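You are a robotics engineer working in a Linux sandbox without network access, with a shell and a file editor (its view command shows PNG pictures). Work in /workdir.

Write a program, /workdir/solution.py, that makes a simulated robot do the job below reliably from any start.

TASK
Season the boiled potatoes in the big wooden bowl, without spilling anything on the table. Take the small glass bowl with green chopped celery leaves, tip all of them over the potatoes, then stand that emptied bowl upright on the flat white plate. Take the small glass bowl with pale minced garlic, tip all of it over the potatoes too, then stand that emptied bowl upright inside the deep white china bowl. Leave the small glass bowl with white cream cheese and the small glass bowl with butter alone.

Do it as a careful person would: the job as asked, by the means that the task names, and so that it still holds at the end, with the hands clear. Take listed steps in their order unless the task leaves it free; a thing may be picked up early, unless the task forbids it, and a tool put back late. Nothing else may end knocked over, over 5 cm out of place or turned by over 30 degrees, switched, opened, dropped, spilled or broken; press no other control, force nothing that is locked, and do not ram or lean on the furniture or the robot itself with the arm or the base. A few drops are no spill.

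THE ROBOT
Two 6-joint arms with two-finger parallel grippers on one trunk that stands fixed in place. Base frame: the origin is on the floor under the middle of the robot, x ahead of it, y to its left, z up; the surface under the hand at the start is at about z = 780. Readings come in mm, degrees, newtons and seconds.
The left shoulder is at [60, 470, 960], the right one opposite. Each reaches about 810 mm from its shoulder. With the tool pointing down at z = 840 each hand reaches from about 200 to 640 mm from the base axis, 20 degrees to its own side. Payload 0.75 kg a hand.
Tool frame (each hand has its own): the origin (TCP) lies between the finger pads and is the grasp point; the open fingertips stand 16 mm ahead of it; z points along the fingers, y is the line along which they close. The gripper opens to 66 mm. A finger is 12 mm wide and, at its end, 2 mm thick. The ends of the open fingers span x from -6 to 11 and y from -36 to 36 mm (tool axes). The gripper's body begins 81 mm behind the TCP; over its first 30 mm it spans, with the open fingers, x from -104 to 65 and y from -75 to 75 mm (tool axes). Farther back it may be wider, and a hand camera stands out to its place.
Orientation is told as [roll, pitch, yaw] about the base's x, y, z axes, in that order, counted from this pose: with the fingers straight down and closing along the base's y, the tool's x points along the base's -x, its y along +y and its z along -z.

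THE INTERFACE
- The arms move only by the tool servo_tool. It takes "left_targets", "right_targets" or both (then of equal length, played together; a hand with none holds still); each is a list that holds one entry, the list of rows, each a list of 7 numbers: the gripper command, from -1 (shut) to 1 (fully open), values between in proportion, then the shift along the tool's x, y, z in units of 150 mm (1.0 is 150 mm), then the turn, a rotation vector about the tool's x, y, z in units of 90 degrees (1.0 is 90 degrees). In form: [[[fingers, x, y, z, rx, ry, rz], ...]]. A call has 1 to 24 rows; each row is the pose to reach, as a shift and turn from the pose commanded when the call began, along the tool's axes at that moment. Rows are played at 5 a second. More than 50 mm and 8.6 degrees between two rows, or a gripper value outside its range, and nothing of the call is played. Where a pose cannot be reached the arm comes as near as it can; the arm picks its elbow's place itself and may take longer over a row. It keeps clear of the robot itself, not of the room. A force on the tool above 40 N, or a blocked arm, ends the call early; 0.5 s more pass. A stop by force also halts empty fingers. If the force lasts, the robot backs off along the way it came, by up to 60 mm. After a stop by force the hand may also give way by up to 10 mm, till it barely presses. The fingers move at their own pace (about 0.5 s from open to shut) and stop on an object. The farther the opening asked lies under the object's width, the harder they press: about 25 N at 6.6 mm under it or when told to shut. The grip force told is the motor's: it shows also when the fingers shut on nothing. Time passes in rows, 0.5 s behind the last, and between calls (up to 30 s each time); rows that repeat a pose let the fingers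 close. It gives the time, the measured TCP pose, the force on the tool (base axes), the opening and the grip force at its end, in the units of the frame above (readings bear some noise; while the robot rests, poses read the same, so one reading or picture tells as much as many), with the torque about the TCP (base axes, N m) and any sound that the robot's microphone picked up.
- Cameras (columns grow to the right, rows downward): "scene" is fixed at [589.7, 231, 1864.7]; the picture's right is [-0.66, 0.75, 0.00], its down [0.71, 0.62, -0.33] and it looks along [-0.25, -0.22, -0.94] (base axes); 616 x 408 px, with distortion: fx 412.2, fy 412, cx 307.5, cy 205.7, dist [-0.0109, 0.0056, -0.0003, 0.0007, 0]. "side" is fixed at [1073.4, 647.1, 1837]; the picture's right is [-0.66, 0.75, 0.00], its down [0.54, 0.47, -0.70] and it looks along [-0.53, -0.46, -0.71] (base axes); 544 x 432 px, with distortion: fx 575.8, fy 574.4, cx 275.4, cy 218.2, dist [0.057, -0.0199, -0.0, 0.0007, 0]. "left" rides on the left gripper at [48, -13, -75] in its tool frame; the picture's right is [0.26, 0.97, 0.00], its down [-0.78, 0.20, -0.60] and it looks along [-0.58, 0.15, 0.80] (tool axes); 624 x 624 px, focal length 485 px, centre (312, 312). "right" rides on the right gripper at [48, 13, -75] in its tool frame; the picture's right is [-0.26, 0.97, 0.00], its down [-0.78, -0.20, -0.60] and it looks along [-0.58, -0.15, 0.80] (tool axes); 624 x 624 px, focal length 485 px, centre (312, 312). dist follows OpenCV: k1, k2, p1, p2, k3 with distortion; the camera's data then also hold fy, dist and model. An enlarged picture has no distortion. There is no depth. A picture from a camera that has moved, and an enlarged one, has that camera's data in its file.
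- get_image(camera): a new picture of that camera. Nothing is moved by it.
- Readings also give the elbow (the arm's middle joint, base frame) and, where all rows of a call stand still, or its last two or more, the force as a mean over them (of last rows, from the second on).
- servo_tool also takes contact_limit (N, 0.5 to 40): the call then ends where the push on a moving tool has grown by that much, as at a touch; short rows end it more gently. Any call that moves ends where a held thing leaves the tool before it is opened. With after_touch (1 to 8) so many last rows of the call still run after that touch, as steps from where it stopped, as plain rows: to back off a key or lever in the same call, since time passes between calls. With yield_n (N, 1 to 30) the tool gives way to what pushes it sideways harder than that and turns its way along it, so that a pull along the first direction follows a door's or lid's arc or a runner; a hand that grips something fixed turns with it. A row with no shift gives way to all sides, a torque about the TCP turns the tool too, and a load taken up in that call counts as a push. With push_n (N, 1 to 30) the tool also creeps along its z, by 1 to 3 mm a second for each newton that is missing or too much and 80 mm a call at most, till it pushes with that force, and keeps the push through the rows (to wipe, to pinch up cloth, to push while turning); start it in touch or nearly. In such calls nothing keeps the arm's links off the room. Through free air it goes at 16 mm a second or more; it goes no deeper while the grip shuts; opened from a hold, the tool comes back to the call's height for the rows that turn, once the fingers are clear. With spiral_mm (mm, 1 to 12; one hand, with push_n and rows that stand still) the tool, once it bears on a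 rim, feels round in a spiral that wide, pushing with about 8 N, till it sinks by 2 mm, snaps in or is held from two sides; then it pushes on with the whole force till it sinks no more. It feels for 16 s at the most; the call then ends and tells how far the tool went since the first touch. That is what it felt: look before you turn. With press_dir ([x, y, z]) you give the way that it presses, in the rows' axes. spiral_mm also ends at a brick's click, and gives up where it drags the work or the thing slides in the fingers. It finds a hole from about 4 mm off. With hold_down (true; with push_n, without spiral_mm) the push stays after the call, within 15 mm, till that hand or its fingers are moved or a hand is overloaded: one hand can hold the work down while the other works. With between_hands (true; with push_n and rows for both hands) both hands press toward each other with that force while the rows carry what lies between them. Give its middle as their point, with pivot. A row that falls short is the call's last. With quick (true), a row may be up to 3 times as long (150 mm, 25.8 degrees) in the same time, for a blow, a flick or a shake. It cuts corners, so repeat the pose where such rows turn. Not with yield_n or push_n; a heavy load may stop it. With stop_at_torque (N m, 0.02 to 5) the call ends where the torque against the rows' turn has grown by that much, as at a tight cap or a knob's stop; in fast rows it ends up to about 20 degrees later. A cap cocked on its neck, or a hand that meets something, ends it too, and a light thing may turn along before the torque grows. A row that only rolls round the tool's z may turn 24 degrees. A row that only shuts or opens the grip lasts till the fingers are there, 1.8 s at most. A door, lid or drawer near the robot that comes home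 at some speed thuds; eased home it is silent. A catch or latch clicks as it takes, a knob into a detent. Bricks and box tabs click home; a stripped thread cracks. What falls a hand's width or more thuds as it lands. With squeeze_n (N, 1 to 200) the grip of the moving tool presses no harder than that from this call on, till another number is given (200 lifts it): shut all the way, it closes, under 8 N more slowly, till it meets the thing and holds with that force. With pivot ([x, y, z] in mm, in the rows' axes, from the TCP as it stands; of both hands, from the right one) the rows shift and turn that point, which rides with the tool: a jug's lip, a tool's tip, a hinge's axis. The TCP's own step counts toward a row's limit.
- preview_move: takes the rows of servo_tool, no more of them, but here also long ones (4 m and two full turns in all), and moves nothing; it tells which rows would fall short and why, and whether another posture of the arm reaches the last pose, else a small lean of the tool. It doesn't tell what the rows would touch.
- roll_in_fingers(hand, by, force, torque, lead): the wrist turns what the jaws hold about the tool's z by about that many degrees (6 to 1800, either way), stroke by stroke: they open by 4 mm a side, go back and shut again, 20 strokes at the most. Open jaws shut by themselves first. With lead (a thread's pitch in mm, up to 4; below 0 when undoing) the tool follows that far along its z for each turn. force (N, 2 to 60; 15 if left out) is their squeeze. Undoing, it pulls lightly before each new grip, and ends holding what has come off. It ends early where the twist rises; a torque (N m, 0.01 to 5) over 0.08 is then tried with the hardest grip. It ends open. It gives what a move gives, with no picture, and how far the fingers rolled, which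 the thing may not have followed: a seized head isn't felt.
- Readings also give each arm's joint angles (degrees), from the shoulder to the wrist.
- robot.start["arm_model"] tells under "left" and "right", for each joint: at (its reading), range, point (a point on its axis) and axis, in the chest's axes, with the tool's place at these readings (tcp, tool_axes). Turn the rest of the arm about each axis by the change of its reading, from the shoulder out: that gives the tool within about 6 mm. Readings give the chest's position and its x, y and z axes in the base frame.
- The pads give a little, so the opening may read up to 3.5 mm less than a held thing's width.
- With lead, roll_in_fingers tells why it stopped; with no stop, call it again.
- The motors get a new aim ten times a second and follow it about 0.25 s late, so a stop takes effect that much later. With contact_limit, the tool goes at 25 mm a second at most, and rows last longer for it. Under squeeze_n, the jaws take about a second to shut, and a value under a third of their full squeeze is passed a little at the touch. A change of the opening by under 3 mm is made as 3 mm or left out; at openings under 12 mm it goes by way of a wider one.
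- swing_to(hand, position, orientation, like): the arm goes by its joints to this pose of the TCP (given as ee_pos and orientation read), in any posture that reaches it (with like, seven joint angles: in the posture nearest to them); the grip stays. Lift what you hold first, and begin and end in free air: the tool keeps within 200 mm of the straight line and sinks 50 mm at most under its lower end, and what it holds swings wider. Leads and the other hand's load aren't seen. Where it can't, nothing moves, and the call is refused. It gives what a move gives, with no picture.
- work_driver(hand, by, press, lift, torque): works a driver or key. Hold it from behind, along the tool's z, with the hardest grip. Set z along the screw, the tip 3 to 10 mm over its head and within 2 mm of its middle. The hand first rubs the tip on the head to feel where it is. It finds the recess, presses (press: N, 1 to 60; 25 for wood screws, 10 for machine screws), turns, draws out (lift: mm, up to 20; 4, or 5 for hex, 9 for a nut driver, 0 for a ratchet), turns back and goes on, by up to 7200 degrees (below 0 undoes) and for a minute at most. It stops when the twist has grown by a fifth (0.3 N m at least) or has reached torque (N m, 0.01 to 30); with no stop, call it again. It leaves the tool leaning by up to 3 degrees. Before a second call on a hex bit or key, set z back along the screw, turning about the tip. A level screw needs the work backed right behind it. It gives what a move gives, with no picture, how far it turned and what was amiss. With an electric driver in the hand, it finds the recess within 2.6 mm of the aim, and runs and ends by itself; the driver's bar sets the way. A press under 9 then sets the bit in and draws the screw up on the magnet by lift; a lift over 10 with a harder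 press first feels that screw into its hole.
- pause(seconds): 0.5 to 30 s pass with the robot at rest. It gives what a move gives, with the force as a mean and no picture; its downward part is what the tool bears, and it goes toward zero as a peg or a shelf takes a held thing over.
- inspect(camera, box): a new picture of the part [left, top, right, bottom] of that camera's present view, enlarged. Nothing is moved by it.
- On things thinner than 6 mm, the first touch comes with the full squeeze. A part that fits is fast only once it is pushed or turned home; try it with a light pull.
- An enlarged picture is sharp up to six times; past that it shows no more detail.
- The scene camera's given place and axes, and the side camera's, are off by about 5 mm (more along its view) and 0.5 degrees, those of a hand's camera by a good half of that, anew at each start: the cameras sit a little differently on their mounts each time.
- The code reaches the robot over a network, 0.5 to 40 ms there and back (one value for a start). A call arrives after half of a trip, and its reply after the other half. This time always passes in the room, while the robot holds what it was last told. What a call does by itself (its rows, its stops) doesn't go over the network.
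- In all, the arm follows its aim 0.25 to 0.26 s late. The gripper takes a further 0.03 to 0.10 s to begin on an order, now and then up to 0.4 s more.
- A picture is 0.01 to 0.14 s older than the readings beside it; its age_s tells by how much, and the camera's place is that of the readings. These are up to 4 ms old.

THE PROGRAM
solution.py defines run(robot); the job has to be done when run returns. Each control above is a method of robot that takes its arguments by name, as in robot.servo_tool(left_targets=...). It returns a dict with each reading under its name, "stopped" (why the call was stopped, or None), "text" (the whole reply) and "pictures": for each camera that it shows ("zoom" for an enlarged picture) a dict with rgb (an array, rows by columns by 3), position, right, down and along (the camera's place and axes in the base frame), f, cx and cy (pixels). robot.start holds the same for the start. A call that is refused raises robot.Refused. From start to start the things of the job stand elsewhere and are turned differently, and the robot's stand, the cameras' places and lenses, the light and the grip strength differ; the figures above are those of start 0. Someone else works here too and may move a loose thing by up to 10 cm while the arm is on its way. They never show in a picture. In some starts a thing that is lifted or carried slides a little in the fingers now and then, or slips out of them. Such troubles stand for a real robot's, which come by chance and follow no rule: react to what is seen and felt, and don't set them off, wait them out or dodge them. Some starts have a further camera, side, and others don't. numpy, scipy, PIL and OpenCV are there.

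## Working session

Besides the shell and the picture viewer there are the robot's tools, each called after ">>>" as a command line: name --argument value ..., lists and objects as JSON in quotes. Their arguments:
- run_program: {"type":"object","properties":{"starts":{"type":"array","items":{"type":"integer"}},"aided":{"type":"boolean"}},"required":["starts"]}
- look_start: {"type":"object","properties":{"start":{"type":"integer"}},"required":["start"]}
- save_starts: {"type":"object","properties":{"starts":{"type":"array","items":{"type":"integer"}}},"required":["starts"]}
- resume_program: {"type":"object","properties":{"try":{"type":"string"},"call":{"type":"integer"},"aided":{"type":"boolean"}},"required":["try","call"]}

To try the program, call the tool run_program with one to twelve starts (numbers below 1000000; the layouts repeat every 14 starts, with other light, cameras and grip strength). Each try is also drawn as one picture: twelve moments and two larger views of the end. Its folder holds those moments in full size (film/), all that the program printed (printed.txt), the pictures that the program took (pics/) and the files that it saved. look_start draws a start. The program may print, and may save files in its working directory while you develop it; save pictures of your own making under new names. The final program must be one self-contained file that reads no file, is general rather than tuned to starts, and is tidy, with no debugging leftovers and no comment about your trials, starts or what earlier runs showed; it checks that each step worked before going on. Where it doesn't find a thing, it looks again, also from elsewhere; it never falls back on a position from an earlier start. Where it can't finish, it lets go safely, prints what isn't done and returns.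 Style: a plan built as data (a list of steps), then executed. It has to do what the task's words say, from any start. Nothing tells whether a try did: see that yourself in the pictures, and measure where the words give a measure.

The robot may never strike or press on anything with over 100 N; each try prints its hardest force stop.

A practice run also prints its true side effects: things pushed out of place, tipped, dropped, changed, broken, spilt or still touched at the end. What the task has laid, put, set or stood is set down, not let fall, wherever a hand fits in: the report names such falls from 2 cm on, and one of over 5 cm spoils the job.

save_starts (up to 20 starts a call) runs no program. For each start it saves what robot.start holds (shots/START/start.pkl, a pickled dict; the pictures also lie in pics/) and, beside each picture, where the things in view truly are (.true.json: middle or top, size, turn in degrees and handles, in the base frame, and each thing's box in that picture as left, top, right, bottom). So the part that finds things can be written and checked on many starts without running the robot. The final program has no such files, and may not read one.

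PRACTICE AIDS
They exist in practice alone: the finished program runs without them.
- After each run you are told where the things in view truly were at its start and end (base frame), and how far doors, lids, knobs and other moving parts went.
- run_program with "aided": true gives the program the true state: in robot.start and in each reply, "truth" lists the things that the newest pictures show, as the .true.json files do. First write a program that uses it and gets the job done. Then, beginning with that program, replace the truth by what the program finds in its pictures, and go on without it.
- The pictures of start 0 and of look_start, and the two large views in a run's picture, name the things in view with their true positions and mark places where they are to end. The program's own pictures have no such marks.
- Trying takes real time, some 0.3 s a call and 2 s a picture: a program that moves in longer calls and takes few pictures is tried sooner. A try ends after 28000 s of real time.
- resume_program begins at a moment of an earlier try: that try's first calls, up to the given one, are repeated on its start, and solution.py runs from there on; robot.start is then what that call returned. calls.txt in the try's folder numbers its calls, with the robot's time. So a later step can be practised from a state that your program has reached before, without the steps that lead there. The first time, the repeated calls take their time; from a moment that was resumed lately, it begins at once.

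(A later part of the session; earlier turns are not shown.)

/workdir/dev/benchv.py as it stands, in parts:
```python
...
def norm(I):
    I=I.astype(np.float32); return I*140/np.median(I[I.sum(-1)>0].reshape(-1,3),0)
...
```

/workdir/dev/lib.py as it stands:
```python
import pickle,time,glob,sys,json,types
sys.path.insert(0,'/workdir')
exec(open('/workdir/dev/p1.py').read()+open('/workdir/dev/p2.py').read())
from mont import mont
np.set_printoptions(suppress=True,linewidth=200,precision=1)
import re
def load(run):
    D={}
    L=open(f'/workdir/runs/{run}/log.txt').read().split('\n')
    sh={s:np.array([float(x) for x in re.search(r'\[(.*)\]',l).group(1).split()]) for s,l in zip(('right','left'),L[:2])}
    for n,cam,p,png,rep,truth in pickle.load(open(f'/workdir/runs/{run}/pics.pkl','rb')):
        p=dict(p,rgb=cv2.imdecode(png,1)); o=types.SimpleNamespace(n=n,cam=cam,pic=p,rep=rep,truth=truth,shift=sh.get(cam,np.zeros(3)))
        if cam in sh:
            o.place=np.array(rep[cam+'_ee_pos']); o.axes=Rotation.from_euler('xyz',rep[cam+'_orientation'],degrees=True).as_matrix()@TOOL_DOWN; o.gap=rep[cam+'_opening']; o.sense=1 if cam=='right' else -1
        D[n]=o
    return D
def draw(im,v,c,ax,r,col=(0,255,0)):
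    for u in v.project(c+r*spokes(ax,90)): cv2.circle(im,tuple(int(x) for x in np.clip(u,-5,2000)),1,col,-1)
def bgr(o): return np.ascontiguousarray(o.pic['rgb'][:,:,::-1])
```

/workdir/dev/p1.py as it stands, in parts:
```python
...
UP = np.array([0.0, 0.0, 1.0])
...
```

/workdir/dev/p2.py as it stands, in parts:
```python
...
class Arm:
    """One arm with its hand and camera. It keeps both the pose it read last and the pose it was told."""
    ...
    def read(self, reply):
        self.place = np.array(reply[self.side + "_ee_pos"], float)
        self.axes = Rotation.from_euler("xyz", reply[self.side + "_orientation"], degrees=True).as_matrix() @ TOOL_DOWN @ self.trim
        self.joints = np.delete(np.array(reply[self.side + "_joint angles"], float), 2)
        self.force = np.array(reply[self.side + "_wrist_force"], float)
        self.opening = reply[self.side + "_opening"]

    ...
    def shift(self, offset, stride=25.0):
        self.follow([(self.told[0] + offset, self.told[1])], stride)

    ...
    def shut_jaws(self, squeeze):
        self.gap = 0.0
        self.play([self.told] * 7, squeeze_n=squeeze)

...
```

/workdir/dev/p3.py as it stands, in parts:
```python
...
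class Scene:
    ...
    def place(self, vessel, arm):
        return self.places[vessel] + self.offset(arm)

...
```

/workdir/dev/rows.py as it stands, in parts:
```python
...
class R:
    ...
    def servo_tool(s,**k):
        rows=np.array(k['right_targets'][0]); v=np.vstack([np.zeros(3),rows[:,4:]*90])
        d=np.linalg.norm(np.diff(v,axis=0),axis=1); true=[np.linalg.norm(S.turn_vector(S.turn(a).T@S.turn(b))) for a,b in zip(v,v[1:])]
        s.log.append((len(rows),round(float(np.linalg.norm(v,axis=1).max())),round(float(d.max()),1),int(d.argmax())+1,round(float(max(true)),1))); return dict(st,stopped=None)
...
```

View /workdir/runs/097_start142/film.png

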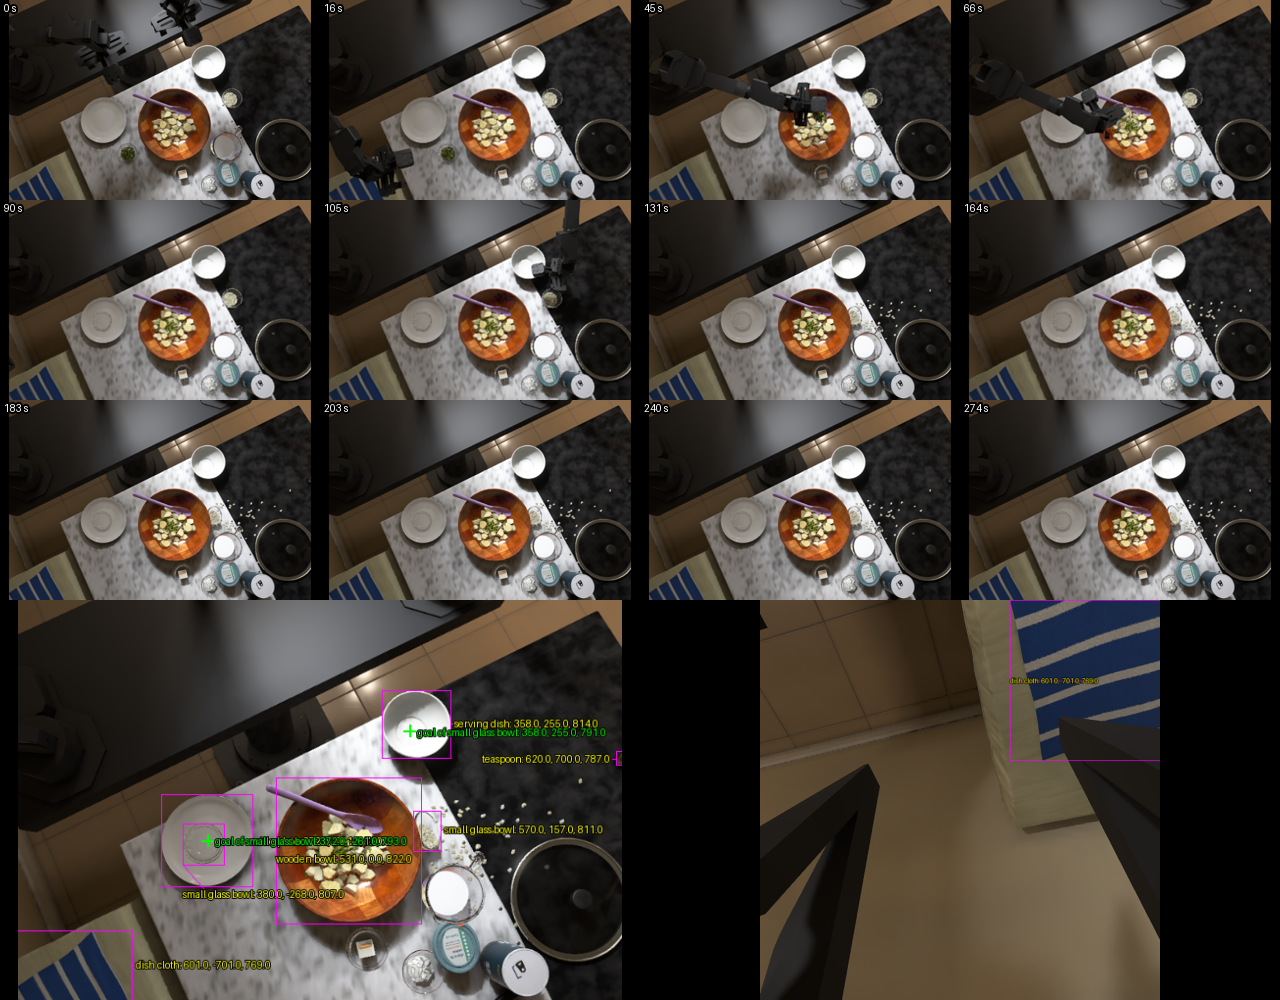

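```bash
cd /workdir && sed -n 48,85p runs/097_start142/calls.txt | tr '\n' ';'; echo; ls runs/097_start142/pics | grep png | tr '\n' ' '; echo; ls runs/097_start142/film; echo;  sed -n 70,110p runs/097_start140/calls.txt | tr '\n' ';'; ls runs/097_start140/pics | grep png | tr '\n' ' '; cat dev/probe.py dev/probeh.py | head -60
```

```text
48 84.1 s get_image;49 90.5 s servo_tool;50 93.0 s servo_tool;51 93.0 s get_image;52 94.0 s get_image;53 94.0 s inspect;54 99.5 s servo_tool;55 101.0 s servo_tool;56 101.0 s get_image;57 103.4 s servo_tool;58 104.3 s servo_tool;59 104.3 s get_image;60 105.3 s servo_tool;61 106.2 s servo_tool;62 106.2 s get_image;63 107.9 s servo_tool;64 108.6 s servo_tool;65 109.3 s servo_tool;66 111.4 s servo_tool;67 111.4 s get_image;68 116.6 s servo_tool;69 118.6 s servo_tool;70 120.7 s servo_tool;71 121.8 s servo_tool;72 126.9 s servo_tool;73 129.8 s servo_tool;74 129.8 s get_image;75 130.8 s get_image;76 130.8 s inspect;77 130.9 s inspect;78 131.0 s inspect;79 131.1 s inspect;80 131.2 s inspect;81 131.3 s inspect;82 131.4 s get_image;83 131.4 s inspect;84 131.5 s inspect;85 131.6 s inspect;
000_left.png 000_right.png 000_scene.png 000_side.png 004_scene.png 005_scene.png 006_zoom.png 010_right.png 014_right.png 017_right.png 025_right.png 028_right.png 029_scene.png 042_right.png 061_right.png 065_scene.png 066_scene.png 067_zoom.png 071_left.png 074_left.png 078_left.png 084_left.png 093_scene.png 094_scene.png 095_zoom.png 096_zoom.png 097_zoom.png 098_zoom.png 099_zoom.png 100_zoom.png 101_side.png 102_zoom.png 103_zoom.png 104_zoom.png 108_left.png 111_left.png 114_left.png 127_scene.png 128_scene.png 129_zoom.png 130_zoom.png 131_zoom.png 132_zoom.png 133_zoom.png 134_zoom.png 135_side.png 136_zoom.png 137_zoom.png 141_left.png 144_scene.png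 145_scene.png 146_zoom.png 147_zoom.png 148_zoom.png 149_zoom.png 150_zoom.png 151_zoom.png 152_side.png 153_zoom.png 154_zoom.png 157_left.png 161_scene.png 162_scene.png 163_zoom.png 164_zoom.png 165_zoom.png 166_zoom.png 167_zoom.png 168_zoom.png 169_side.png 170_zoom.png 171_zoom.png 174_left.png 178_scene.png 179_scene.png 180_zoom.png 181_zoom.png 182_zoom.png 183_zoom.png 184_zoom.png 185_zoom.png 186_side.png 187_zoom.png 188_zoom.png 191_left.png 195_scene.png 196_scene.png 197_zoom.png 198_zoom.png 199_zoom.png 200_zoom.png 201_zoom.png 202_zoom.png 203_side.png 204_zoom.png 205_zoom.png 208_left.png 211_left.png 215_left.png 
00_0s.png
01_16s.png
02_45s.png
03_66s.png
04_90s.png
05_105s.png
06_131s.png
07_164s.png
08_183s.png
09_203s.png
10_240s.png
11_274s.png

70 120.1 s get_image;71 125.5 s servo_tool;72 130.9 s servo_tool;73 134.0 s servo_tool;74 136.3 s servo_tool;75 141.7 s servo_tool;76 146.8 s servo_tool;77 150.2 s servo_tool;78 150.2 s get_image;79 151.9 s servo_tool;80 153.0 s servo_tool;81 153.9 s servo_tool;82 154.7 s servo_tool;83 155.4 s servo_tool;84 156.1 s servo_tool;85 157.4 s servo_tool;86 158.1 s servo_tool;87 159.4 s servo_tool;88 160.1 s servo_tool;89 160.8 s servo_tool;90 162.1 s servo_tool;91 163.7 s servo_tool;92 165.8 s servo_tool;93 166.9 s servo_tool;94 172.3 s servo_tool;95 174.6 s servo_tool;96 174.6 s get_image;97 175.6 s get_image;98 175.7 s inspect;99 181.1 s servo_tool;100 183.8 s servo_tool;101 183.8 s get_image;102 187.2 s servo_tool;103 188.1 s servo_tool;104 188.1 s get_image;105 189.6 s servo_tool;106 191.7 s servo_tool;107 192.8 s servo_tool;108 198.3 s servo_tool;109 200.6 s servo_tool;110 200.6 s get_image;000_left.png 000_right.png 000_scene.png 000_side.png 004_scene.png 005_scene.png 006_zoom.png 010_right.png 014_right.png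 017_right.png 025_right.png 028_right.png 029_scene.png 042_right.png 061_right.png 065_scene.png 066_scene.png 067_zoom.png 071_left.png 075_left.png 078_left.png 084_left.png 087_left.png 088_scene.png 099_left.png 119_scene.png 120_scene.png 121_zoom.png 124_left.png 128_left.png 135_scene.png 136_scene.png 137_zoom.png 140_left.png 144_left.png 151_scene.png 152_scene.png 153_zoom.png 156_left.png 160_left.png 166_scene.png 167_scene.png 168_zoom.png 171_left.png 175_scene.png 176_scene.png 177_zoom.png 180_left.png 184_scene.png 185_scene.png 186_zoom.png 189_left.png 192_left.png 195_left.png 
# ---- probe: pictures after each sub-move of the pinch, only the first take
_play3=Arm.play
_P={'on':False}
def _play4(self,poses,**k):
    _play3(self,poses,**k)
    if _P['on'] and self.place[2]<TABLE+62:
        self.robot.get_image(camera=self.side); self.robot.get_image(camera='scene')
Arm.play=_play4
_pinch=Job.pinch
def _pinch2(self,*a,**k):
    _P['on']=True
    try: return _pinch(self,*a,**k)
    finally: _P['on']=False
Job.pinch=_pinch2
PLAN=PLAN[:1]
Job.clear_hands=lambda s:None
exec(open('/workdir/dev/lib.py').read())
ims=[]
N=int(sys.argv[1])
for run in sys.argv[2:]:
    D=load(run)
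    S=[o for o in D.values() if o.cam in('right','left')]
    for o in S[-N-1:-1]:
        I=np.asarray(o.pic['rgb'])[20:400,60:500]
        im=(255*(I/255.)**0.8).astype(np.uint8)[:,:,::-1].copy()
        im=cv2.resize(im,None,fx=0.85,fy=0.85,interpolation=cv2.INTER_AREA)
        cv2.putText(im,run[9:]+' '+str(o.n),(5,18),0,0.6,(0,0,255),2); ims.append(im)
cv2.imwrite('/workdir/tmp/b.png',mont(ims,N))
```

```bash
cd /workdir && python3 - <<'E'
from PIL import Image
import numpy as np
rows=[]
for r,fs in (('097_start142',['074','078','084']),('097_start140',['078','084','087']),):
    rows.append(np.hstack([ (255*(np.array(Image.open(f'runs/{r}/pics/{f}_left.png').convert('RGB'))[:480,60:560]/255.)**0.7).astype(np.uint8) for f in fs]))
Image.fromarray(np.vstack(rows)).save('tmp/a.png')
E
cat dev/rs.py | head -40; cat dev/slide.py | head -40
```

```text
def run(robot):
    v=open('/workdir/tmp/variants').read().split()[0]
    def shot():
        r=robot.get_image(camera='scene'); T=min([t for t in r['truth'] if t['name']=='small glass bowl'],key=lambda t:t['centre'][1]); return View(r['pictures']['scene']),T
    def rows(R,**k): return robot.servo_tool(right_targets=[R],**k)
    a,T=shot(); c=at_height(T['centre'],TABLE); gap=7.0
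    for part in v.split('+'):
        kind,*x=part.split(':'); x=[float(u) for u in x]; g=2*gap/66-1
        if kind=='p': robot.pause(seconds=x[0])
        if kind=='s': r=rows([[-1,0,0,0,0,0,0]]*int(x[1] if len(x)>1 else 7),squeeze_n=x[0]); gap=0
        if kind=='g': gap=x[0]; r=rows([[2*gap/66-1,0,0,0,0,0,0]]*4,squeeze_n=200.0)
        if kind=='z': r=rows([[g,0,0,x[0]/150*k/3,0,0,0] for k in (1,2,3)]); print('z',r['right_ee_pos'][2]-robot.start['right_ee_pos'][2])
    b,U=shot()
    g,A,valid=a.plan(c+[80,0,0],300,1.5); B=b.plan(c+[80,0,0],300,1.5)[1]; B*=A.mean()/B.mean()
    f=lambda I:(lambda L:cv2.GaussianBlur(L,(0,0),1.5)-cv2.GaussianBlur(L,(0,0),6))(np.log(I[...,2]+8))
    d=f(A)-f(B); ok=valid&(cv2.erode(A.min(-1),np.ones((17,17)))>40)&(apart(g,c)>62)
    n,lab,st,ce=cv2.connectedComponentsWithStats(((d>0.07)&ok).astype(np.uint8))
    print(v,'tilt',T['tilt'],U['tilt'],'gap',r['right_opening'],'SPECKS',[((g[int(y),int(x)]-c)[:2].round().tolist(),round(float(d[lab==i].max()),2)) for i,(x,y) in enumerate(ce) if i and st[i,4]>=4])
exec(open('/workdir/dev/lib.py').read())
for run in sys.argv[1:]:
    D=load(run); print(run); out=[]
    for n,o in D.items():
        if o.cam in('left','right') and o.gap<12 and o.truth:
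            G=[t for t in o.truth if t['name']=='small glass bowl']
            if not G: continue
            tr=min(G,key=lambda t:np.linalg.norm(t['centre']-o.place))
            c=(np.array(tr['centre'])-o.place)@o.axes
            out.append('%d%s t%.0f g%.1f %s T%d'%(n,o.cam[0],o.rep['clock'],o.gap,','.join('%.0f'%v for v in c),tr['tilt']))
    print('  '+' | '.join(out))
```

View /workdir/tmp/a.png

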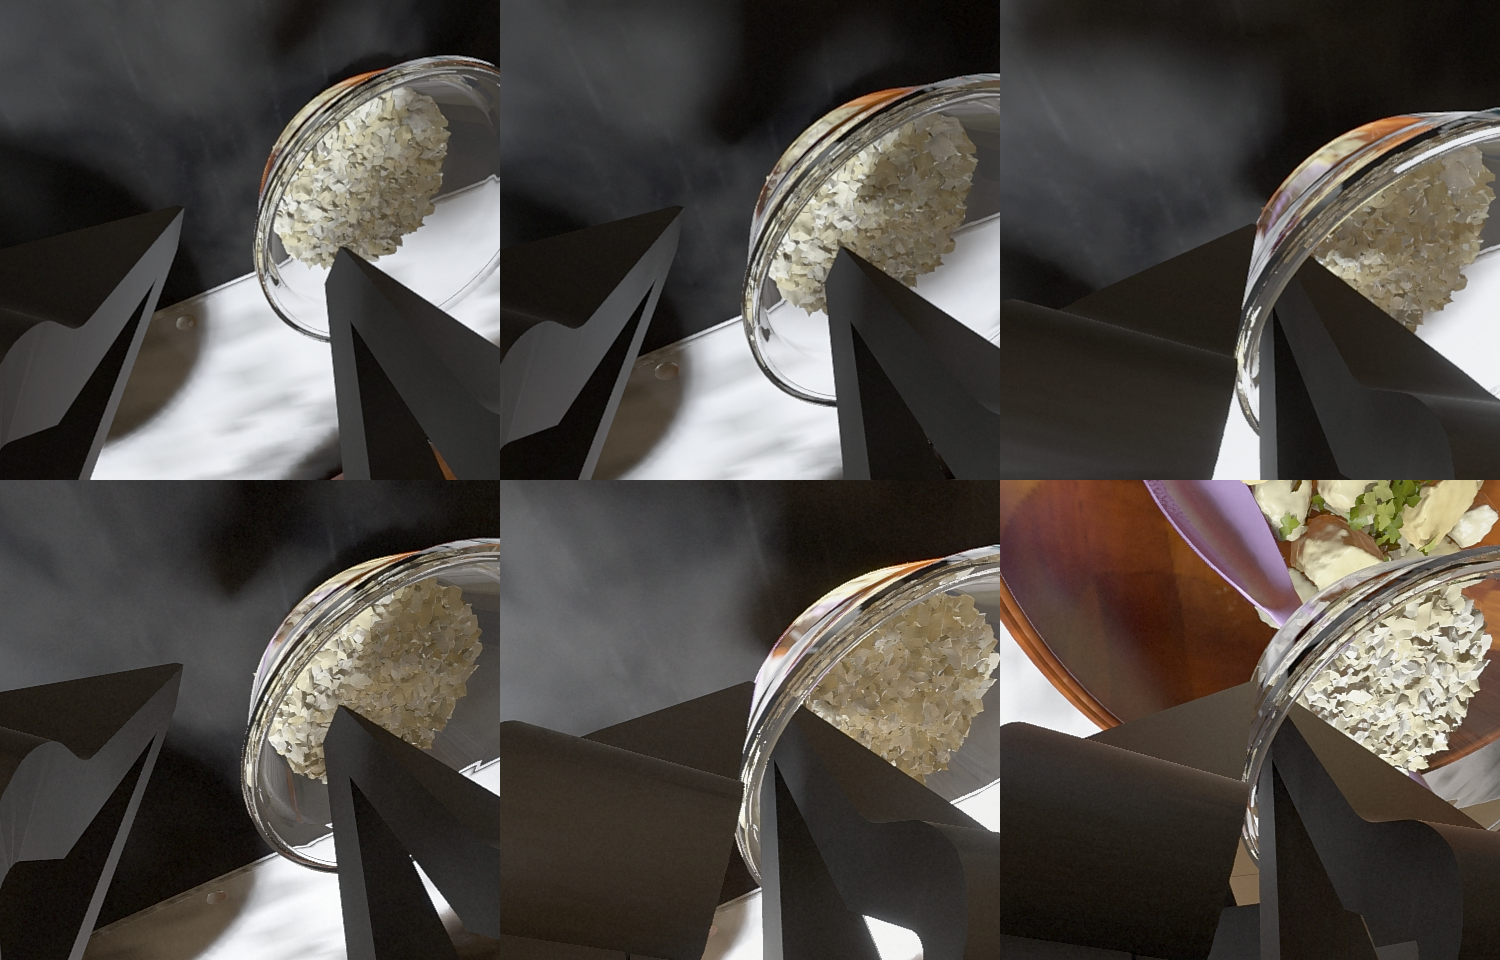

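```bash
cd /workdir && cat dev/p1.py dev/p2.py dev/p3.py > solution.py && cat >> solution.py <<'E'


def run(robot):
    np.set_printoptions(suppress=True,precision=1)
    arm=Arm(robot,'left'); arm.gap=0.0
    print({k:v for k,v in robot.start.items() if k.startswith('left_')})
    def rep():
        r=robot.get_image(camera='left'); G=[t for t in r['truth'] if t['name']=='small glass bowl']
        tr=min(G,key=lambda t:np.linalg.norm(t['centre']-arm.place))
        print('z %.0f gap %.1f'%(arm.place[2],arm.opening),(np.array(tr['centre'])-arm.place)@arm.axes,tr['centre'],tr['tilt'])
    rep()
    try:
        for k in range(3):
            arm.shift(50*UP); rep()
        for k in range(4):
            arm.shift(np.array([0,-50.,0])); rep()
    except Setback as e: print(e); rep()
E
```

```text
(no output)
```

>>> resume_program --try "097_start142" --call 66 --aided true

```text
start 142: the program ran to its end; ended at 115 s after 7 calls; force stops 0; side effects: garlic bowl was dropped, not set down; picture: runs/098_start142/film.png
truly, at the start (base frame, mm): small glass bowl middle [550.0, -230.0, 801.0], turned -90.0 degrees; wooden bowl middle [530.0, 0.0, 822.0], turned -90.0 degrees; side plate middle [372.0, -261.0, 790.0], turned -89.0 degrees; small glass bowl middle [543.0, 277.0, 801.0], turned -84.0 degrees; serving dish middle [358.0, 255.0, 814.0], turned 161.0 degrees; serving spoon middle [434.0, -4.0, 845.0], turned -134.0 degrees; potato piece middle [457.0, 11.0, 798.0], turned -89.0 degrees; potato piece middle [481.0, -2.0, 815.0], turned -97.0 degrees; potato piece middle [471.0, 25.0, 795.0], turned -89.0 degrees; potato piece middle [487.0, -59.0, 800.0], turned -90.0 degrees; potato piece middle [473.0, -19.0, 798.0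], turned -93.0 degrees; potato piece middle [520.0, 45.0, 814.0], turned -86.0 degrees; potato piece middle [482.0, 5.0, 796.0], turned -92.0 degrees; potato piece middle [509.0, -40.0, 814.0], turned -89.0 degrees; potato piece middle [502.0, 24.0, 797.0], turned -91.0 degrees; potato piece middle [504.0, -75.0, 801.0], turned -92.0 degrees
truly, at the end (base frame, mm): small glass bowl middle [380.0, -268.0, 807.0], turned -62.0 degrees; wooden bowl middle [530.0, 0.0, 822.0], turned -90.0 degrees; side plate middle [372.0, -261.0, 790.0], turned -90.0 degrees; small glass bowl middle [539.0, 279.0, 801.0], turned -86.0 degrees; serving dish middle [358.0, 255.0, 814.0], turned 161.0 degrees; measuring jug middle [696.0, 166.0, 833.0], turned -65.0 degrees; potato piece middle [551.0, 69.0, 803.0], turned -92.0 degrees; potato piece middle [582.0, 70.0, 805.0], turned -91.0 degrees; potato piece middle [520.0, 45.0, 814.0], turned -86.0 degrees; potato piece middle [569.0, 48.0, 817.0], turned -81.0 degrees; potato piece middle [528.0, 42.0, 796.0], turned -89.0 degrees; potato piece middle [547.0, 47.0, 791.0], turned -104.0 degrees; potato piece middle [579.0, 47.0, 796.0], turned -92.0 degrees; potato piece middle [534.0, 22.0, 809.0], turned -97.0 degrees; potato piece middle [502.0, 24.0, 797.0], turned -91.0 degrees; potato piece middle [471.0, 25.0, 795.0], turned -89.0 degrees
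{'left_ee_pos': [509.9, 294.3, 808.6], 'left_orientation': [17.2, 1.1, -121.6], 'left_wrist_force': [-2.4, 0.7, 2.9], 'left_mean force': [-3.42, 0.95, 4.04], 'left_wrist_torque': [0.05, 0.11, -0.04], 'left_opening': 2.8, 'left_grasp_force': 16.3, 'left_joint angles': [20.4, 28.7, 0.0, 101.9, 4.1, 32.4, -104.5], 'left_elbow': [244.1, 401.1, 1195.1]}
z 809 gap 2.8 [ 2.5 33.3 18.3] [543.0, 277.0, 801.0] 0
z 839 gap 2.8 [ 3.1 34.1 22.7] [539.0, 278.0, 826.0] 3
z 889 gap 2.5 [ 3.2 33.5 26.9] [541.0, 277.0, 872.0] 3
the left arm was stopped: stopped in row 2 (left hand): the held thing left the tool; the commanded pose is now the measured one
z 943 gap 0.0 [  1.1  -4.4 146.2] [539.0, 279.0, 801.0] 0
```

```bash
cd /workdir && cat dev/p1.py dev/p2.py dev/p3.py > solution.py && cat >> solution.py <<'E'


def run(robot):
    np.set_printoptions(suppress=True,precision=1)
    arm=Arm(robot,'left'); arm.gap=0.0
    def rep():
        r=robot.get_image(camera='left'); G=[t for t in r['truth'] if t['name']=='small glass bowl']
        tr=min(G,key=lambda t:np.linalg.norm(t['centre']-arm.place))
        print('z %.0f gap %.1f'%(arm.place[2],arm.opening),r['left_grasp_force'] if 'left_grasp_force' in r else '',(np.array(tr['centre'])-arm.place)@arm.axes,tr['centre'],tr['tilt'])
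    arm.shut_jaws(200.0)
    rep()
    try:
        for k in range(3):
            arm.shift(50*UP); rep()
        for k in range(4):
            arm.shift(np.array([0,-50.,0])); rep()
    except Setback as e: print(e); rep()
E
```

```text
(no output)
```

>>> resume_program --try "097_start142" --call 66 --aided true

```text
start 142: the program ran to its end; ended at 120 s after 16 calls; force stops 0; side effects: garlic bowl is still touched; picture: runs/099_start142/film.png
truly, at the start (base frame, mm): small glass bowl middle [550.0, -230.0, 801.0], turned -90.0 degrees; wooden bowl middle [530.0, 0.0, 822.0], turned -90.0 degrees; side plate middle [372.0, -261.0, 790.0], turned -89.0 degrees; small glass bowl middle [543.0, 277.0, 801.0], turned -84.0 degrees; serving dish middle [358.0, 255.0, 814.0], turned 161.0 degrees; serving spoon middle [434.0, -4.0, 845.0], turned -134.0 degrees; potato piece middle [457.0, 11.0, 798.0], turned -89.0 degrees; potato piece middle [481.0, -2.0, 815.0], turned -97.0 degrees; potato piece middle [471.0, 25.0, 795.0], turned -89.0 degrees; potato piece middle [487.0, -59.0, 800.0], turned -90.0 degrees; potato piece middle [473.0, -19.0, 798.0], turned -93.0 degrees; potato piece middle [520.0, 45.0, 814.0], turned -86.0 degrees; potato piece middle [482.0, 5.0, 796.0], turned -92.0 degrees; potato piece middle [509.0, -40.0, 814.0], turned -89.0 degrees; potato piece middle [502.0, 24.0, 797.0], turned -91.0 degrees; potato piece middle [504.0, -75.0, 801.0], turned -92.0 degrees
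truly, at the end (base frame, mm): small glass bowl middle [380.0, -268.0, 807.0], turned -62.0 degrees; wooden bowl middle [530.0, 0.0, 822.0], turned -90.0 degrees; side plate middle [372.0, -261.0, 790.0], turned -90.0 degrees; small glass bowl middle [541.0, 78.0, 947.0], turned -86.0 degrees; serving dish middle [358.0, 255.0, 814.0], turned 161.0 degrees; potato piece middle [520.0, 45.0, 814.0], turned -86.0 degrees; potato piece middle [569.0, 48.0, 817.0], turned -81.0 degrees; potato piece middle [551.0, 69.0, 803.0], turned -92.0 degrees; serving spoon middle [434.0, -4.0, 845.0], turned -134.0 degrees; potato piece middle [534.0, 22.0, 809.0], turned -97.0 degrees; potato piece middle [582.0, 70.0, 805.0], turned -91.0 degrees; potato piece middle [528.0, 42.0, 796.0], turned -89.0 degrees; potato piece middle [481.0, -2.0, 815.0], turned -97.0 degrees; potato piece middle [513.0, 0.0, 811.0], turned -85.0 degrees; potato piece middle [502.0, 24.0, 797.0], turned -91.0 degrees; potato piece middle [546.0, 2.0, 813.0], turned -90.0 degrees
z 809 gap 2.5  [ 2.9 34.1 18.6] [544.0, 277.0, 801.0] 0
z 839 gap 2.5  [ 2.6 33.8 18.9] [538.0, 278.0, 830.0] 2
z 890 gap 2.5  [ 1.9 33.6 18. ] [539.0, 278.0, 881.0] 3
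z 938 gap 2.5  [ 1.9 33.7 18.4] [541.0, 277.0, 929.0] 3
z 956 gap 2.5  [ 1.5 32.8 18. ] [541.0, 229.0, 948.0] 1
z 956 gap 2.5  [ 0.6 33.6 18. ] [542.0, 178.0, 949.0] 1
z 955 gap 2.5  [ 0.7 32.6 17.5] [542.0, 128.0, 948.0] 1
z 955 gap 2.5  [-0.2 32.1 17.7] [541.0, 78.0, 947.0] 1
```

```bash
cd /workdir && sed -i 's/    arm.shut_jaws(200.0)/    arm.shut_jaws(16.0)/' solution.py && grep -n -i "squeez" dev/p2_043.py dev/p3_043.py dev/p2_078.py dev/p3_078.py
```

```text
dev/p2_043.py:7:SQUEEZE = 16.0    # N; a harder one would jerk a bowl that sags in the fingers, and toss its filling
dev/p2_043.py:144:        self.play([self.told] * 4, squeeze_n=200.0)
dev/p2_043.py:148:        self.play([self.told] * 7, squeeze_n=SQUEEZE)
dev/p2_043.py:218:    so that the pads lie flat on it and the squeeze can't twist the bowl."""
dev/p2_078.py:7:SQUEEZE = 16.0    # N; a harder one would jerk a bowl that sags in the fingers, and toss its filling
dev/p2_078.py:8:TOUCH = 1.0       # N; so light a squeeze lets the fingers glide along a glass wall
dev/p2_078.py:145:        self.play([self.told] * 4, squeeze_n=200.0)
dev/p2_078.py:147:    def shut_jaws(self, squeeze):
dev/p2_078.py:149:        self.play([self.told] * 7, squeeze_n=squeeze)
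dev/p2_078.py:220:    so that the pads lie flat on it and the squeeze can't twist the bowl."""
dev/p3_078.py:238:        arm.shut_jaws(SQUEEZE)
```

>>> resume_program --try "097_start142" --call 66 --aided true

```text
start 142: the program ran to its end; ended at 120 s after 16 calls; force stops 0; side effects: garlic bowl is still touched; picture: runs/100_start142/film.png
truly, at the start (base frame, mm): small glass bowl middle [550.0, -230.0, 801.0], turned -90.0 degrees; wooden bowl middle [530.0, 0.0, 822.0], turned -90.0 degrees; side plate middle [372.0, -261.0, 790.0], turned -89.0 degrees; small glass bowl middle [543.0, 277.0, 801.0], turned -84.0 degrees; serving dish middle [358.0, 255.0, 814.0], turned 161.0 degrees; serving spoon middle [434.0, -4.0, 845.0], turned -134.0 degrees; potato piece middle [457.0, 11.0, 798.0], turned -89.0 degrees; potato piece middle [481.0, -2.0, 815.0], turned -97.0 degrees; potato piece middle [471.0, 25.0, 795.0], turned -89.0 degrees; potato piece middle [487.0, -59.0, 800.0], turned -90.0 degrees; potato piece middle [473.0, -19.0, 798.0], turned -93.0 degrees; potato piece middle [520.0, 45.0, 814.0], turned -86.0 degrees; potato piece middle [482.0, 5.0, 796.0], turned -92.0 degrees; potato piece middle [509.0, -40.0, 814.0], turned -89.0 degrees; potato piece middle [502.0, 24.0, 797.0], turned -91.0 degrees; potato piece middle [504.0, -75.0, 801.0], turned -92.0 degrees
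truly, at the end (base frame, mm): small glass bowl middle [380.0, -268.0, 807.0], turned -62.0 degrees; wooden bowl middle [530.0, 0.0, 822.0], turned -90.0 degrees; side plate middle [372.0, -261.0, 790.0], turned -90.0 degrees; small glass bowl middle [542.0, 78.0, 947.0], turned -86.0 degrees; serving dish middle [358.0, 255.0, 814.0], turned 161.0 degrees; potato piece middle [520.0, 45.0, 814.0], turned -86.0 degrees; potato piece middle [569.0, 48.0, 817.0], turned -81.0 degrees; potato piece middle [551.0, 69.0, 803.0], turned -92.0 degrees; serving spoon middle [434.0, -4.0, 845.0], turned -134.0 degrees; potato piece middle [534.0, 22.0, 809.0], turned -97.0 degrees; potato piece middle [582.0, 70.0, 805.0], turned -91.0 degrees; potato piece middle [528.0, 42.0, 796.0], turned -89.0 degrees; potato piece middle [513.0, 0.0, 811.0], turned -85.0 degrees; potato piece middle [481.0, -2.0, 815.0], turned -97.0 degrees; potato piece middle [502.0, 24.0, 797.0], turned -91.0 degrees; potato piece middle [546.0, 2.0, 813.0], turned -90.0 degrees
z 809 gap 2.8  [ 2.9 34.1 18.6] [544.0, 277.0, 801.0] 0
z 839 gap 2.8  [ 2.4 33.9 18.7] [538.0, 278.0, 830.0] 2
z 889 gap 2.8  [ 2.3 34.  17.8] [539.0, 277.0, 881.0] 2
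z 938 gap 2.8  [ 1.5 33.6 17.5] [540.0, 276.0, 930.0] 3
z 955 gap 2.8  [ 1.2 33.5 17.7] [541.0, 228.0, 948.0] 1
z 957 gap 2.8  [ 0.4 33.1 18. ] [541.0, 178.0, 949.0] 1
z 956 gap 2.8  [ 0.7 33.1 17.9] [542.0, 128.0, 948.0] 1
z 954 gap 2.8  [ 0.3 32.8 17.4] [542.0, 78.0, 947.0] 2
```

>>> resume_program --try "097_start142" --call 65 --aided true

```text
start 142: the program ran to its end; ended at 115 s after 8 calls; force stops 0; side effects: garlic bowl was dropped, not set down; picture: runs/101_start142/film.png
truly, at the start (base frame, mm): small glass bowl middle [550.0, -230.0, 801.0], turned -90.0 degrees; wooden bowl middle [530.0, 0.0, 822.0], turned -90.0 degrees; side plate middle [372.0, -261.0, 790.0], turned -89.0 degrees; small glass bowl middle [543.0, 277.0, 801.0], turned -84.0 degrees; serving dish middle [358.0, 255.0, 814.0], turned 161.0 degrees; serving spoon middle [434.0, -4.0, 845.0], turned -134.0 degrees; potato piece middle [457.0, 11.0, 798.0], turned -89.0 degrees; potato piece middle [481.0, -2.0, 815.0], turned -97.0 degrees; potato piece middle [471.0, 25.0, 795.0], turned -89.0 degrees; potato piece middle [487.0, -59.0, 800.0], turned -90.0 degrees; potato piece middle [473.0, -19.0, 798.0], turned -93.0 degrees; potato piece middle [520.0, 45.0, 814.0], turned -86.0 degrees; potato piece middle [482.0, 5.0, 796.0], turned -92.0 degrees; potato piece middle [509.0, -40.0, 814.0], turned -89.0 degrees; potato piece middle [502.0, 24.0, 797.0], turned -91.0 degrees; potato piece middle [504.0, -75.0, 801.0], turned -92.0 degrees
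truly, at the end (base frame, mm): small glass bowl middle [380.0, -268.0, 807.0], turned -62.0 degrees; wooden bowl middle [530.0, 0.0, 822.0], turned -90.0 degrees; side plate middle [372.0, -261.0, 790.0], turned -90.0 degrees; small glass bowl middle [582.0, 259.0, 801.0], turned -88.0 degrees; serving dish middle [358.0, 255.0, 814.0], turned 161.0 degrees; measuring jug middle [696.0, 166.0, 833.0], turned -65.0 degrees; potato piece middle [551.0, 69.0, 803.0], turned -92.0 degrees; potato piece middle [582.0, 70.0, 805.0], turned -91.0 degrees; potato piece middle [520.0, 45.0, 814.0], turned -86.0 degrees; potato piece middle [569.0, 48.0, 817.0], turned -81.0 degrees; potato piece middle [528.0, 42.0, 796.0], turned -89.0 degrees; potato piece middle [547.0, 47.0, 791.0], turned -104.0 degrees; potato piece middle [579.0, 47.0, 796.0], turned -92.0 degrees; potato piece middle [534.0, 22.0, 809.0], turned -97.0 degrees; potato piece middle [502.0, 24.0, 797.0], turned -91.0 degrees; potato piece middle [471.0, 25.0, 795.0], turned -89.0 degrees
z 809 gap 2.8  [ 2.7 33.4 18.4] [543.0, 277.0, 801.0] 0
z 839 gap 2.8  [ 2.7 33.7 22.2] [538.0, 278.0, 826.0] 3
z 889 gap 2.5  [ 2.7 33.8 26.6] [540.0, 277.0, 872.0] 3
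the left arm was stopped: stopped in row 2 (left hand): the held thing left the tool; the commanded pose is now the measured one
z 943 gap 0.0  [  6.6  42.2 158.8] [582.0, 259.0, 801.0] 0
```

```bash
cd /workdir && sed -i 's/    arm.shut_jaws(16.0)/    arm.shut_jaws(200.0)/' solution.py && tail -16 solution.py | head -9
```

```text
def run(robot):
    np.set_printoptions(suppress=True,precision=1)
    arm=Arm(robot,'left'); arm.gap=0.0
    def rep():
        r=robot.get_image(camera='left'); G=[t for t in r['truth'] if t['name']=='small glass bowl']
        tr=min(G,key=lambda t:np.linalg.norm(t['centre']-arm.place))
        print('z %.0f gap %.1f'%(arm.place[2],arm.opening),r['left_grasp_force'] if 'left_grasp_force' in r else '',(np.array(tr['centre'])-arm.place)@arm.axes,tr['centre'],tr['tilt'])
    arm.shut_jaws(200.0)
```

>>> resume_program --try "097_start142" --call 65 --aided true

```text
start 142: the program ran to its end; ended at 118 s after 16 calls; force stops 0; side effects: garlic bowl is still touched; picture: runs/102_start142/film.png
truly, at the start (base frame, mm): small glass bowl middle [550.0, -230.0, 801.0], turned -90.0 degrees; wooden bowl middle [530.0, 0.0, 822.0], turned -90.0 degrees; side plate middle [372.0, -261.0, 790.0], turned -89.0 degrees; small glass bowl middle [543.0, 277.0, 801.0], turned -84.0 degrees; serving dish middle [358.0, 255.0, 814.0], turned 161.0 degrees; serving spoon middle [434.0, -4.0, 845.0], turned -134.0 degrees; potato piece middle [457.0, 11.0, 798.0], turned -89.0 degrees; potato piece middle [481.0, -2.0, 815.0], turned -97.0 degrees; potato piece middle [471.0, 25.0, 795.0], turned -89.0 degrees; potato piece middle [487.0, -59.0, 800.0], turned -90.0 degrees; potato piece middle [473.0, -19.0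, 798.0], turned -93.0 degrees; potato piece middle [520.0, 45.0, 814.0], turned -86.0 degrees; potato piece middle [482.0, 5.0, 796.0], turned -92.0 degrees; potato piece middle [509.0, -40.0, 814.0], turned -89.0 degrees; potato piece middle [502.0, 24.0, 797.0], turned -91.0 degrees; potato piece middle [504.0, -75.0, 801.0], turned -92.0 degrees
truly, at the end (base frame, mm): small glass bowl middle [380.0, -268.0, 807.0], turned -62.0 degrees; wooden bowl middle [530.0, 0.0, 822.0], turned -90.0 degrees; side plate middle [372.0, -261.0, 790.0], turned -90.0 degrees; small glass bowl middle [542.0, 78.0, 948.0], turned -86.0 degrees; serving dish middle [358.0, 255.0, 814.0], turned 161.0 degrees; potato piece middle [520.0, 45.0, 814.0], turned -86.0 degrees; potato piece middle [569.0, 48.0, 817.0], turned -81.0 degrees; potato piece middle [551.0, 69.0, 803.0], turned -92.0 degrees; serving spoon middle [434.0, -4.0, 845.0], turned -134.0 degrees; potato piece middle [534.0, 22.0, 809.0], turned -97.0 degrees; potato piece middle [582.0, 70.0, 805.0], turned -91.0 degrees; potato piece middle [528.0, 42.0, 796.0], turned -89.0 degrees; potato piece middle [513.0, 0.0, 811.0], turned -85.0 degrees; potato piece middle [481.0, -2.0, 815.0], turned -97.0 degrees; potato piece middle [502.0, 24.0, 797.0], turned -91.0 degrees; potato piece middle [546.0, 2.0, 813.0], turned -90.0 degrees
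z 809 gap 2.5  [ 2.7 33.4 18.4] [543.0, 277.0, 801.0] 1
z 839 gap 2.5  [ 2.5 33.8 18.4] [537.0, 278.0, 830.0] 2
z 888 gap 2.5  [ 1.6 33.7 17.7] [537.0, 277.0, 880.0] 3
z 939 gap 2.5  [ 1.7 33.  18.2] [538.0, 277.0, 930.0] 3
z 956 gap 2.5  [ 1.1 33.5 18.5] [540.0, 228.0, 948.0] 1
z 956 gap 2.5  [ 1.1 33.1 18.1] [540.0, 179.0, 948.0] 1
z 956 gap 2.5  [ 0.4 33.3 17.5] [541.0, 128.0, 949.0] 1
z 955 gap 2.5  [ 0.4 32.8 17.2] [542.0, 78.0, 948.0] 1
```

```bash
cd /workdir && cat dev/p1.py dev/p2.py dev/p3.py > solution.py && cat >> solution.py <<'E'


def run(robot):
    np.set_printoptions(suppress=True,precision=1)
    arm=Arm(robot,'left'); arm.gap=0.0
    V=open('/workdir/tmp/variants').read().split(); open('/workdir/tmp/variants','w').write(' '.join(V[1:]))
    out=[V[0]]
    def rep():
        r=robot.get_image(camera='left'); G=[t for t in r['truth'] if t['name']=='small glass bowl']
        tr=min(G,key=lambda t:np.linalg.norm(t['centre']-arm.place))
        out.append('g%.1f z%.1f'%(arm.opening,((np.array(tr['centre'])-arm.place)@arm.axes)[2]))
    arm.gap=0; r=robot.servo_tool(left_targets=[[[-1,0,0,0,0,0,0]]*7],squeeze_n=float(V[0])); arm.read(r); out.append('F%.1f'%r['left_grasp_force'])
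    rep()
    try:
        for k in range(3):
            arm.shift(50*UP); rep()
        for k in range(4):
            arm.shift(np.array([0,-50.,0])); rep()
    except Setback as e: out.append('OUT')
    print(' | '.join(out))
E
echo "17 20 13" > tmp/variants
```

```text
(no output)
```

>>> resume_program --try "097_start142" --call 65 --aided true

```text
start 142: the program ran to its end; ended at 118 s after 16 calls; force stops 0; side effects: garlic bowl is still touched; picture: runs/103_start142/film.png
truly, at the start (base frame, mm): small glass bowl middle [550.0, -230.0, 801.0], turned -90.0 degrees; wooden bowl middle [530.0, 0.0, 822.0], turned -90.0 degrees; side plate middle [372.0, -261.0, 790.0], turned -89.0 degrees; small glass bowl middle [543.0, 277.0, 801.0], turned -84.0 degrees; serving dish middle [358.0, 255.0, 814.0], turned 161.0 degrees; serving spoon middle [434.0, -4.0, 845.0], turned -134.0 degrees; potato piece middle [457.0, 11.0, 798.0], turned -89.0 degrees; potato piece middle [481.0, -2.0, 815.0], turned -97.0 degrees; potato piece middle [471.0, 25.0, 795.0], turned -89.0 degrees; potato piece middle [487.0, -59.0, 800.0], turned -90.0 degrees; potato piece middle [473.0, -19.0, 798.0], turned -93.0 degrees; potato piece middle [520.0, 45.0, 814.0], turned -86.0 degrees; potato piece middle [482.0, 5.0, 796.0], turned -92.0 degrees; potato piece middle [509.0, -40.0, 814.0], turned -89.0 degrees; potato piece middle [502.0, 24.0, 797.0], turned -91.0 degrees; potato piece middle [504.0, -75.0, 801.0], turned -92.0 degrees
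truly, at the end (base frame, mm): small glass bowl middle [380.0, -268.0, 807.0], turned -62.0 degrees; wooden bowl middle [530.0, 0.0, 822.0], turned -90.0 degrees; side plate middle [372.0, -261.0, 790.0], turned -90.0 degrees; small glass bowl middle [541.0, 78.0, 947.0], turned -86.0 degrees; serving dish middle [358.0, 255.0, 814.0], turned 161.0 degrees; potato piece middle [520.0, 45.0, 814.0], turned -86.0 degrees; potato piece middle [569.0, 48.0, 817.0], turned -81.0 degrees; potato piece middle [551.0, 69.0, 803.0], turned -92.0 degrees; serving spoon middle [434.0, -4.0, 845.0], turned -134.0 degrees; potato piece middle [534.0, 22.0, 809.0], turned -97.0 degrees; potato piece middle [582.0, 70.0, 805.0], turned -91.0 degrees; potato piece middle [528.0, 42.0, 796.0], turned -89.0 degrees; potato piece middle [481.0, -2.0, 815.0], turned -97.0 degrees; potato piece middle [513.0, 0.0, 811.0], turned -85.0 degrees; potato piece middle [502.0, 24.0, 797.0], turned -91.0 degrees; potato piece middle [546.0, 2.0, 813.0], turned -90.0 degrees
17 | F16.8 | g2.8 z18.4 | g2.8 z18.1 | g2.8 z17.7 | g2.8 z18.2 | g2.8 z17.6 | g2.8 z17.4 | g2.8 z17.3 | g2.8 z17.7
```

>>> resume_program --try "097_start142" --call 65 --aided true

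```text
start 142: the program ran to its end; ended at 118 s after 16 calls; force stops 0; side effects: garlic bowl is still touched; picture: runs/104_start142/film.png
truly, at the start (base frame, mm): small glass bowl middle [550.0, -230.0, 801.0], turned -90.0 degrees; wooden bowl middle [530.0, 0.0, 822.0], turned -90.0 degrees; side plate middle [372.0, -261.0, 790.0], turned -89.0 degrees; small glass bowl middle [543.0, 277.0, 801.0], turned -84.0 degrees; serving dish middle [358.0, 255.0, 814.0], turned 161.0 degrees; serving spoon middle [434.0, -4.0, 845.0], turned -134.0 degrees; potato piece middle [457.0, 11.0, 798.0], turned -89.0 degrees; potato piece middle [481.0, -2.0, 815.0], turned -97.0 degrees; potato piece middle [471.0, 25.0, 795.0], turned -89.0 degrees; potato piece middle [487.0, -59.0, 800.0], turned -90.0 degrees; potato piece middle [473.0, -19.0, 798.0], turned -93.0 degrees; potato piece middle [520.0, 45.0, 814.0], turned -86.0 degrees; potato piece middle [482.0, 5.0, 796.0], turned -92.0 degrees; potato piece middle [509.0, -40.0, 814.0], turned -89.0 degrees; potato piece middle [502.0, 24.0, 797.0], turned -91.0 degrees; potato piece middle [504.0, -75.0, 801.0], turned -92.0 degrees
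truly, at the end (base frame, mm): small glass bowl middle [380.0, -268.0, 807.0], turned -62.0 degrees; wooden bowl middle [530.0, 0.0, 822.0], turned -90.0 degrees; side plate middle [372.0, -261.0, 790.0], turned -90.0 degrees; small glass bowl middle [543.0, 78.0, 944.0], turned -86.0 degrees; serving dish middle [358.0, 255.0, 814.0], turned 161.0 degrees; potato piece middle [520.0, 45.0, 814.0], turned -86.0 degrees; potato piece middle [569.0, 48.0, 817.0], turned -81.0 degrees; potato piece middle [551.0, 69.0, 803.0], turned -92.0 degrees; serving spoon middle [434.0, -4.0, 845.0], turned -134.0 degrees; potato piece middle [534.0, 22.0, 809.0], turned -97.0 degrees; potato piece middle [582.0, 70.0, 805.0], turned -91.0 degrees; potato piece middle [528.0, 42.0, 796.0], turned -89.0 degrees; potato piece middle [481.0, -2.0, 815.0], turned -97.0 degrees; potato piece middle [513.0, 0.0, 811.0], turned -85.0 degrees; potato piece middle [502.0, 24.0, 797.0], turned -91.0 degrees; potato piece middle [546.0, 2.0, 813.0], turned -90.0 degrees
20 | F22.2 | g2.8 z18.4 | g2.8 z18.1 | g2.8 z18.0 | g2.8 z18.1 | g2.8 z18.2 | g2.8 z17.9 | g2.5 z22.1 | g2.5 z21.6
```

```bash
cd /workdir && cat dev/p1.py dev/p2.py dev/p3.py > solution.py && cat >> solution.py <<'E'


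def run(robot):
    np.set_printoptions(suppress=True,precision=1)
    arm=Arm(robot,'left')
    r=robot.get_image(camera='left'); G=[t for t in r['truth'] if t['name']=='small glass bowl']
    tr=min(G,key=lambda t:np.linalg.norm(t['centre']-arm.place))
    print('PROBE',arm.place,'gap',arm.opening,'F',arm.force,'in tool',(np.array(tr['centre'])-arm.place)@arm.axes,tr['centre'],tr['tilt'],[(t['centre'],t['tilt']) for t in r['truth'] if t['name']=='serving dish'])
    robot.inspect(camera='side' if 'side' in robot.start['pictures'] else 'scene',box=[330,20,480,170])
E
cp solution.py dev/probe_state.py; python3 - <<'E'
from PIL import Image
import numpy as np
r='097_start140'
fs=['099','124','128','140','171','195']
ims=[np.array(Image.open(f'/workdir/runs/{r}/pics/{f}_left.png').convert('RGB').resize((480,480))) for f in fs]
Image.fromarray(np.vstack([np.hstack(ims[:3]),np.hstack(ims[3:])])).save('/workdir/tmp/a.png')
E
```

```text
(no output)
```

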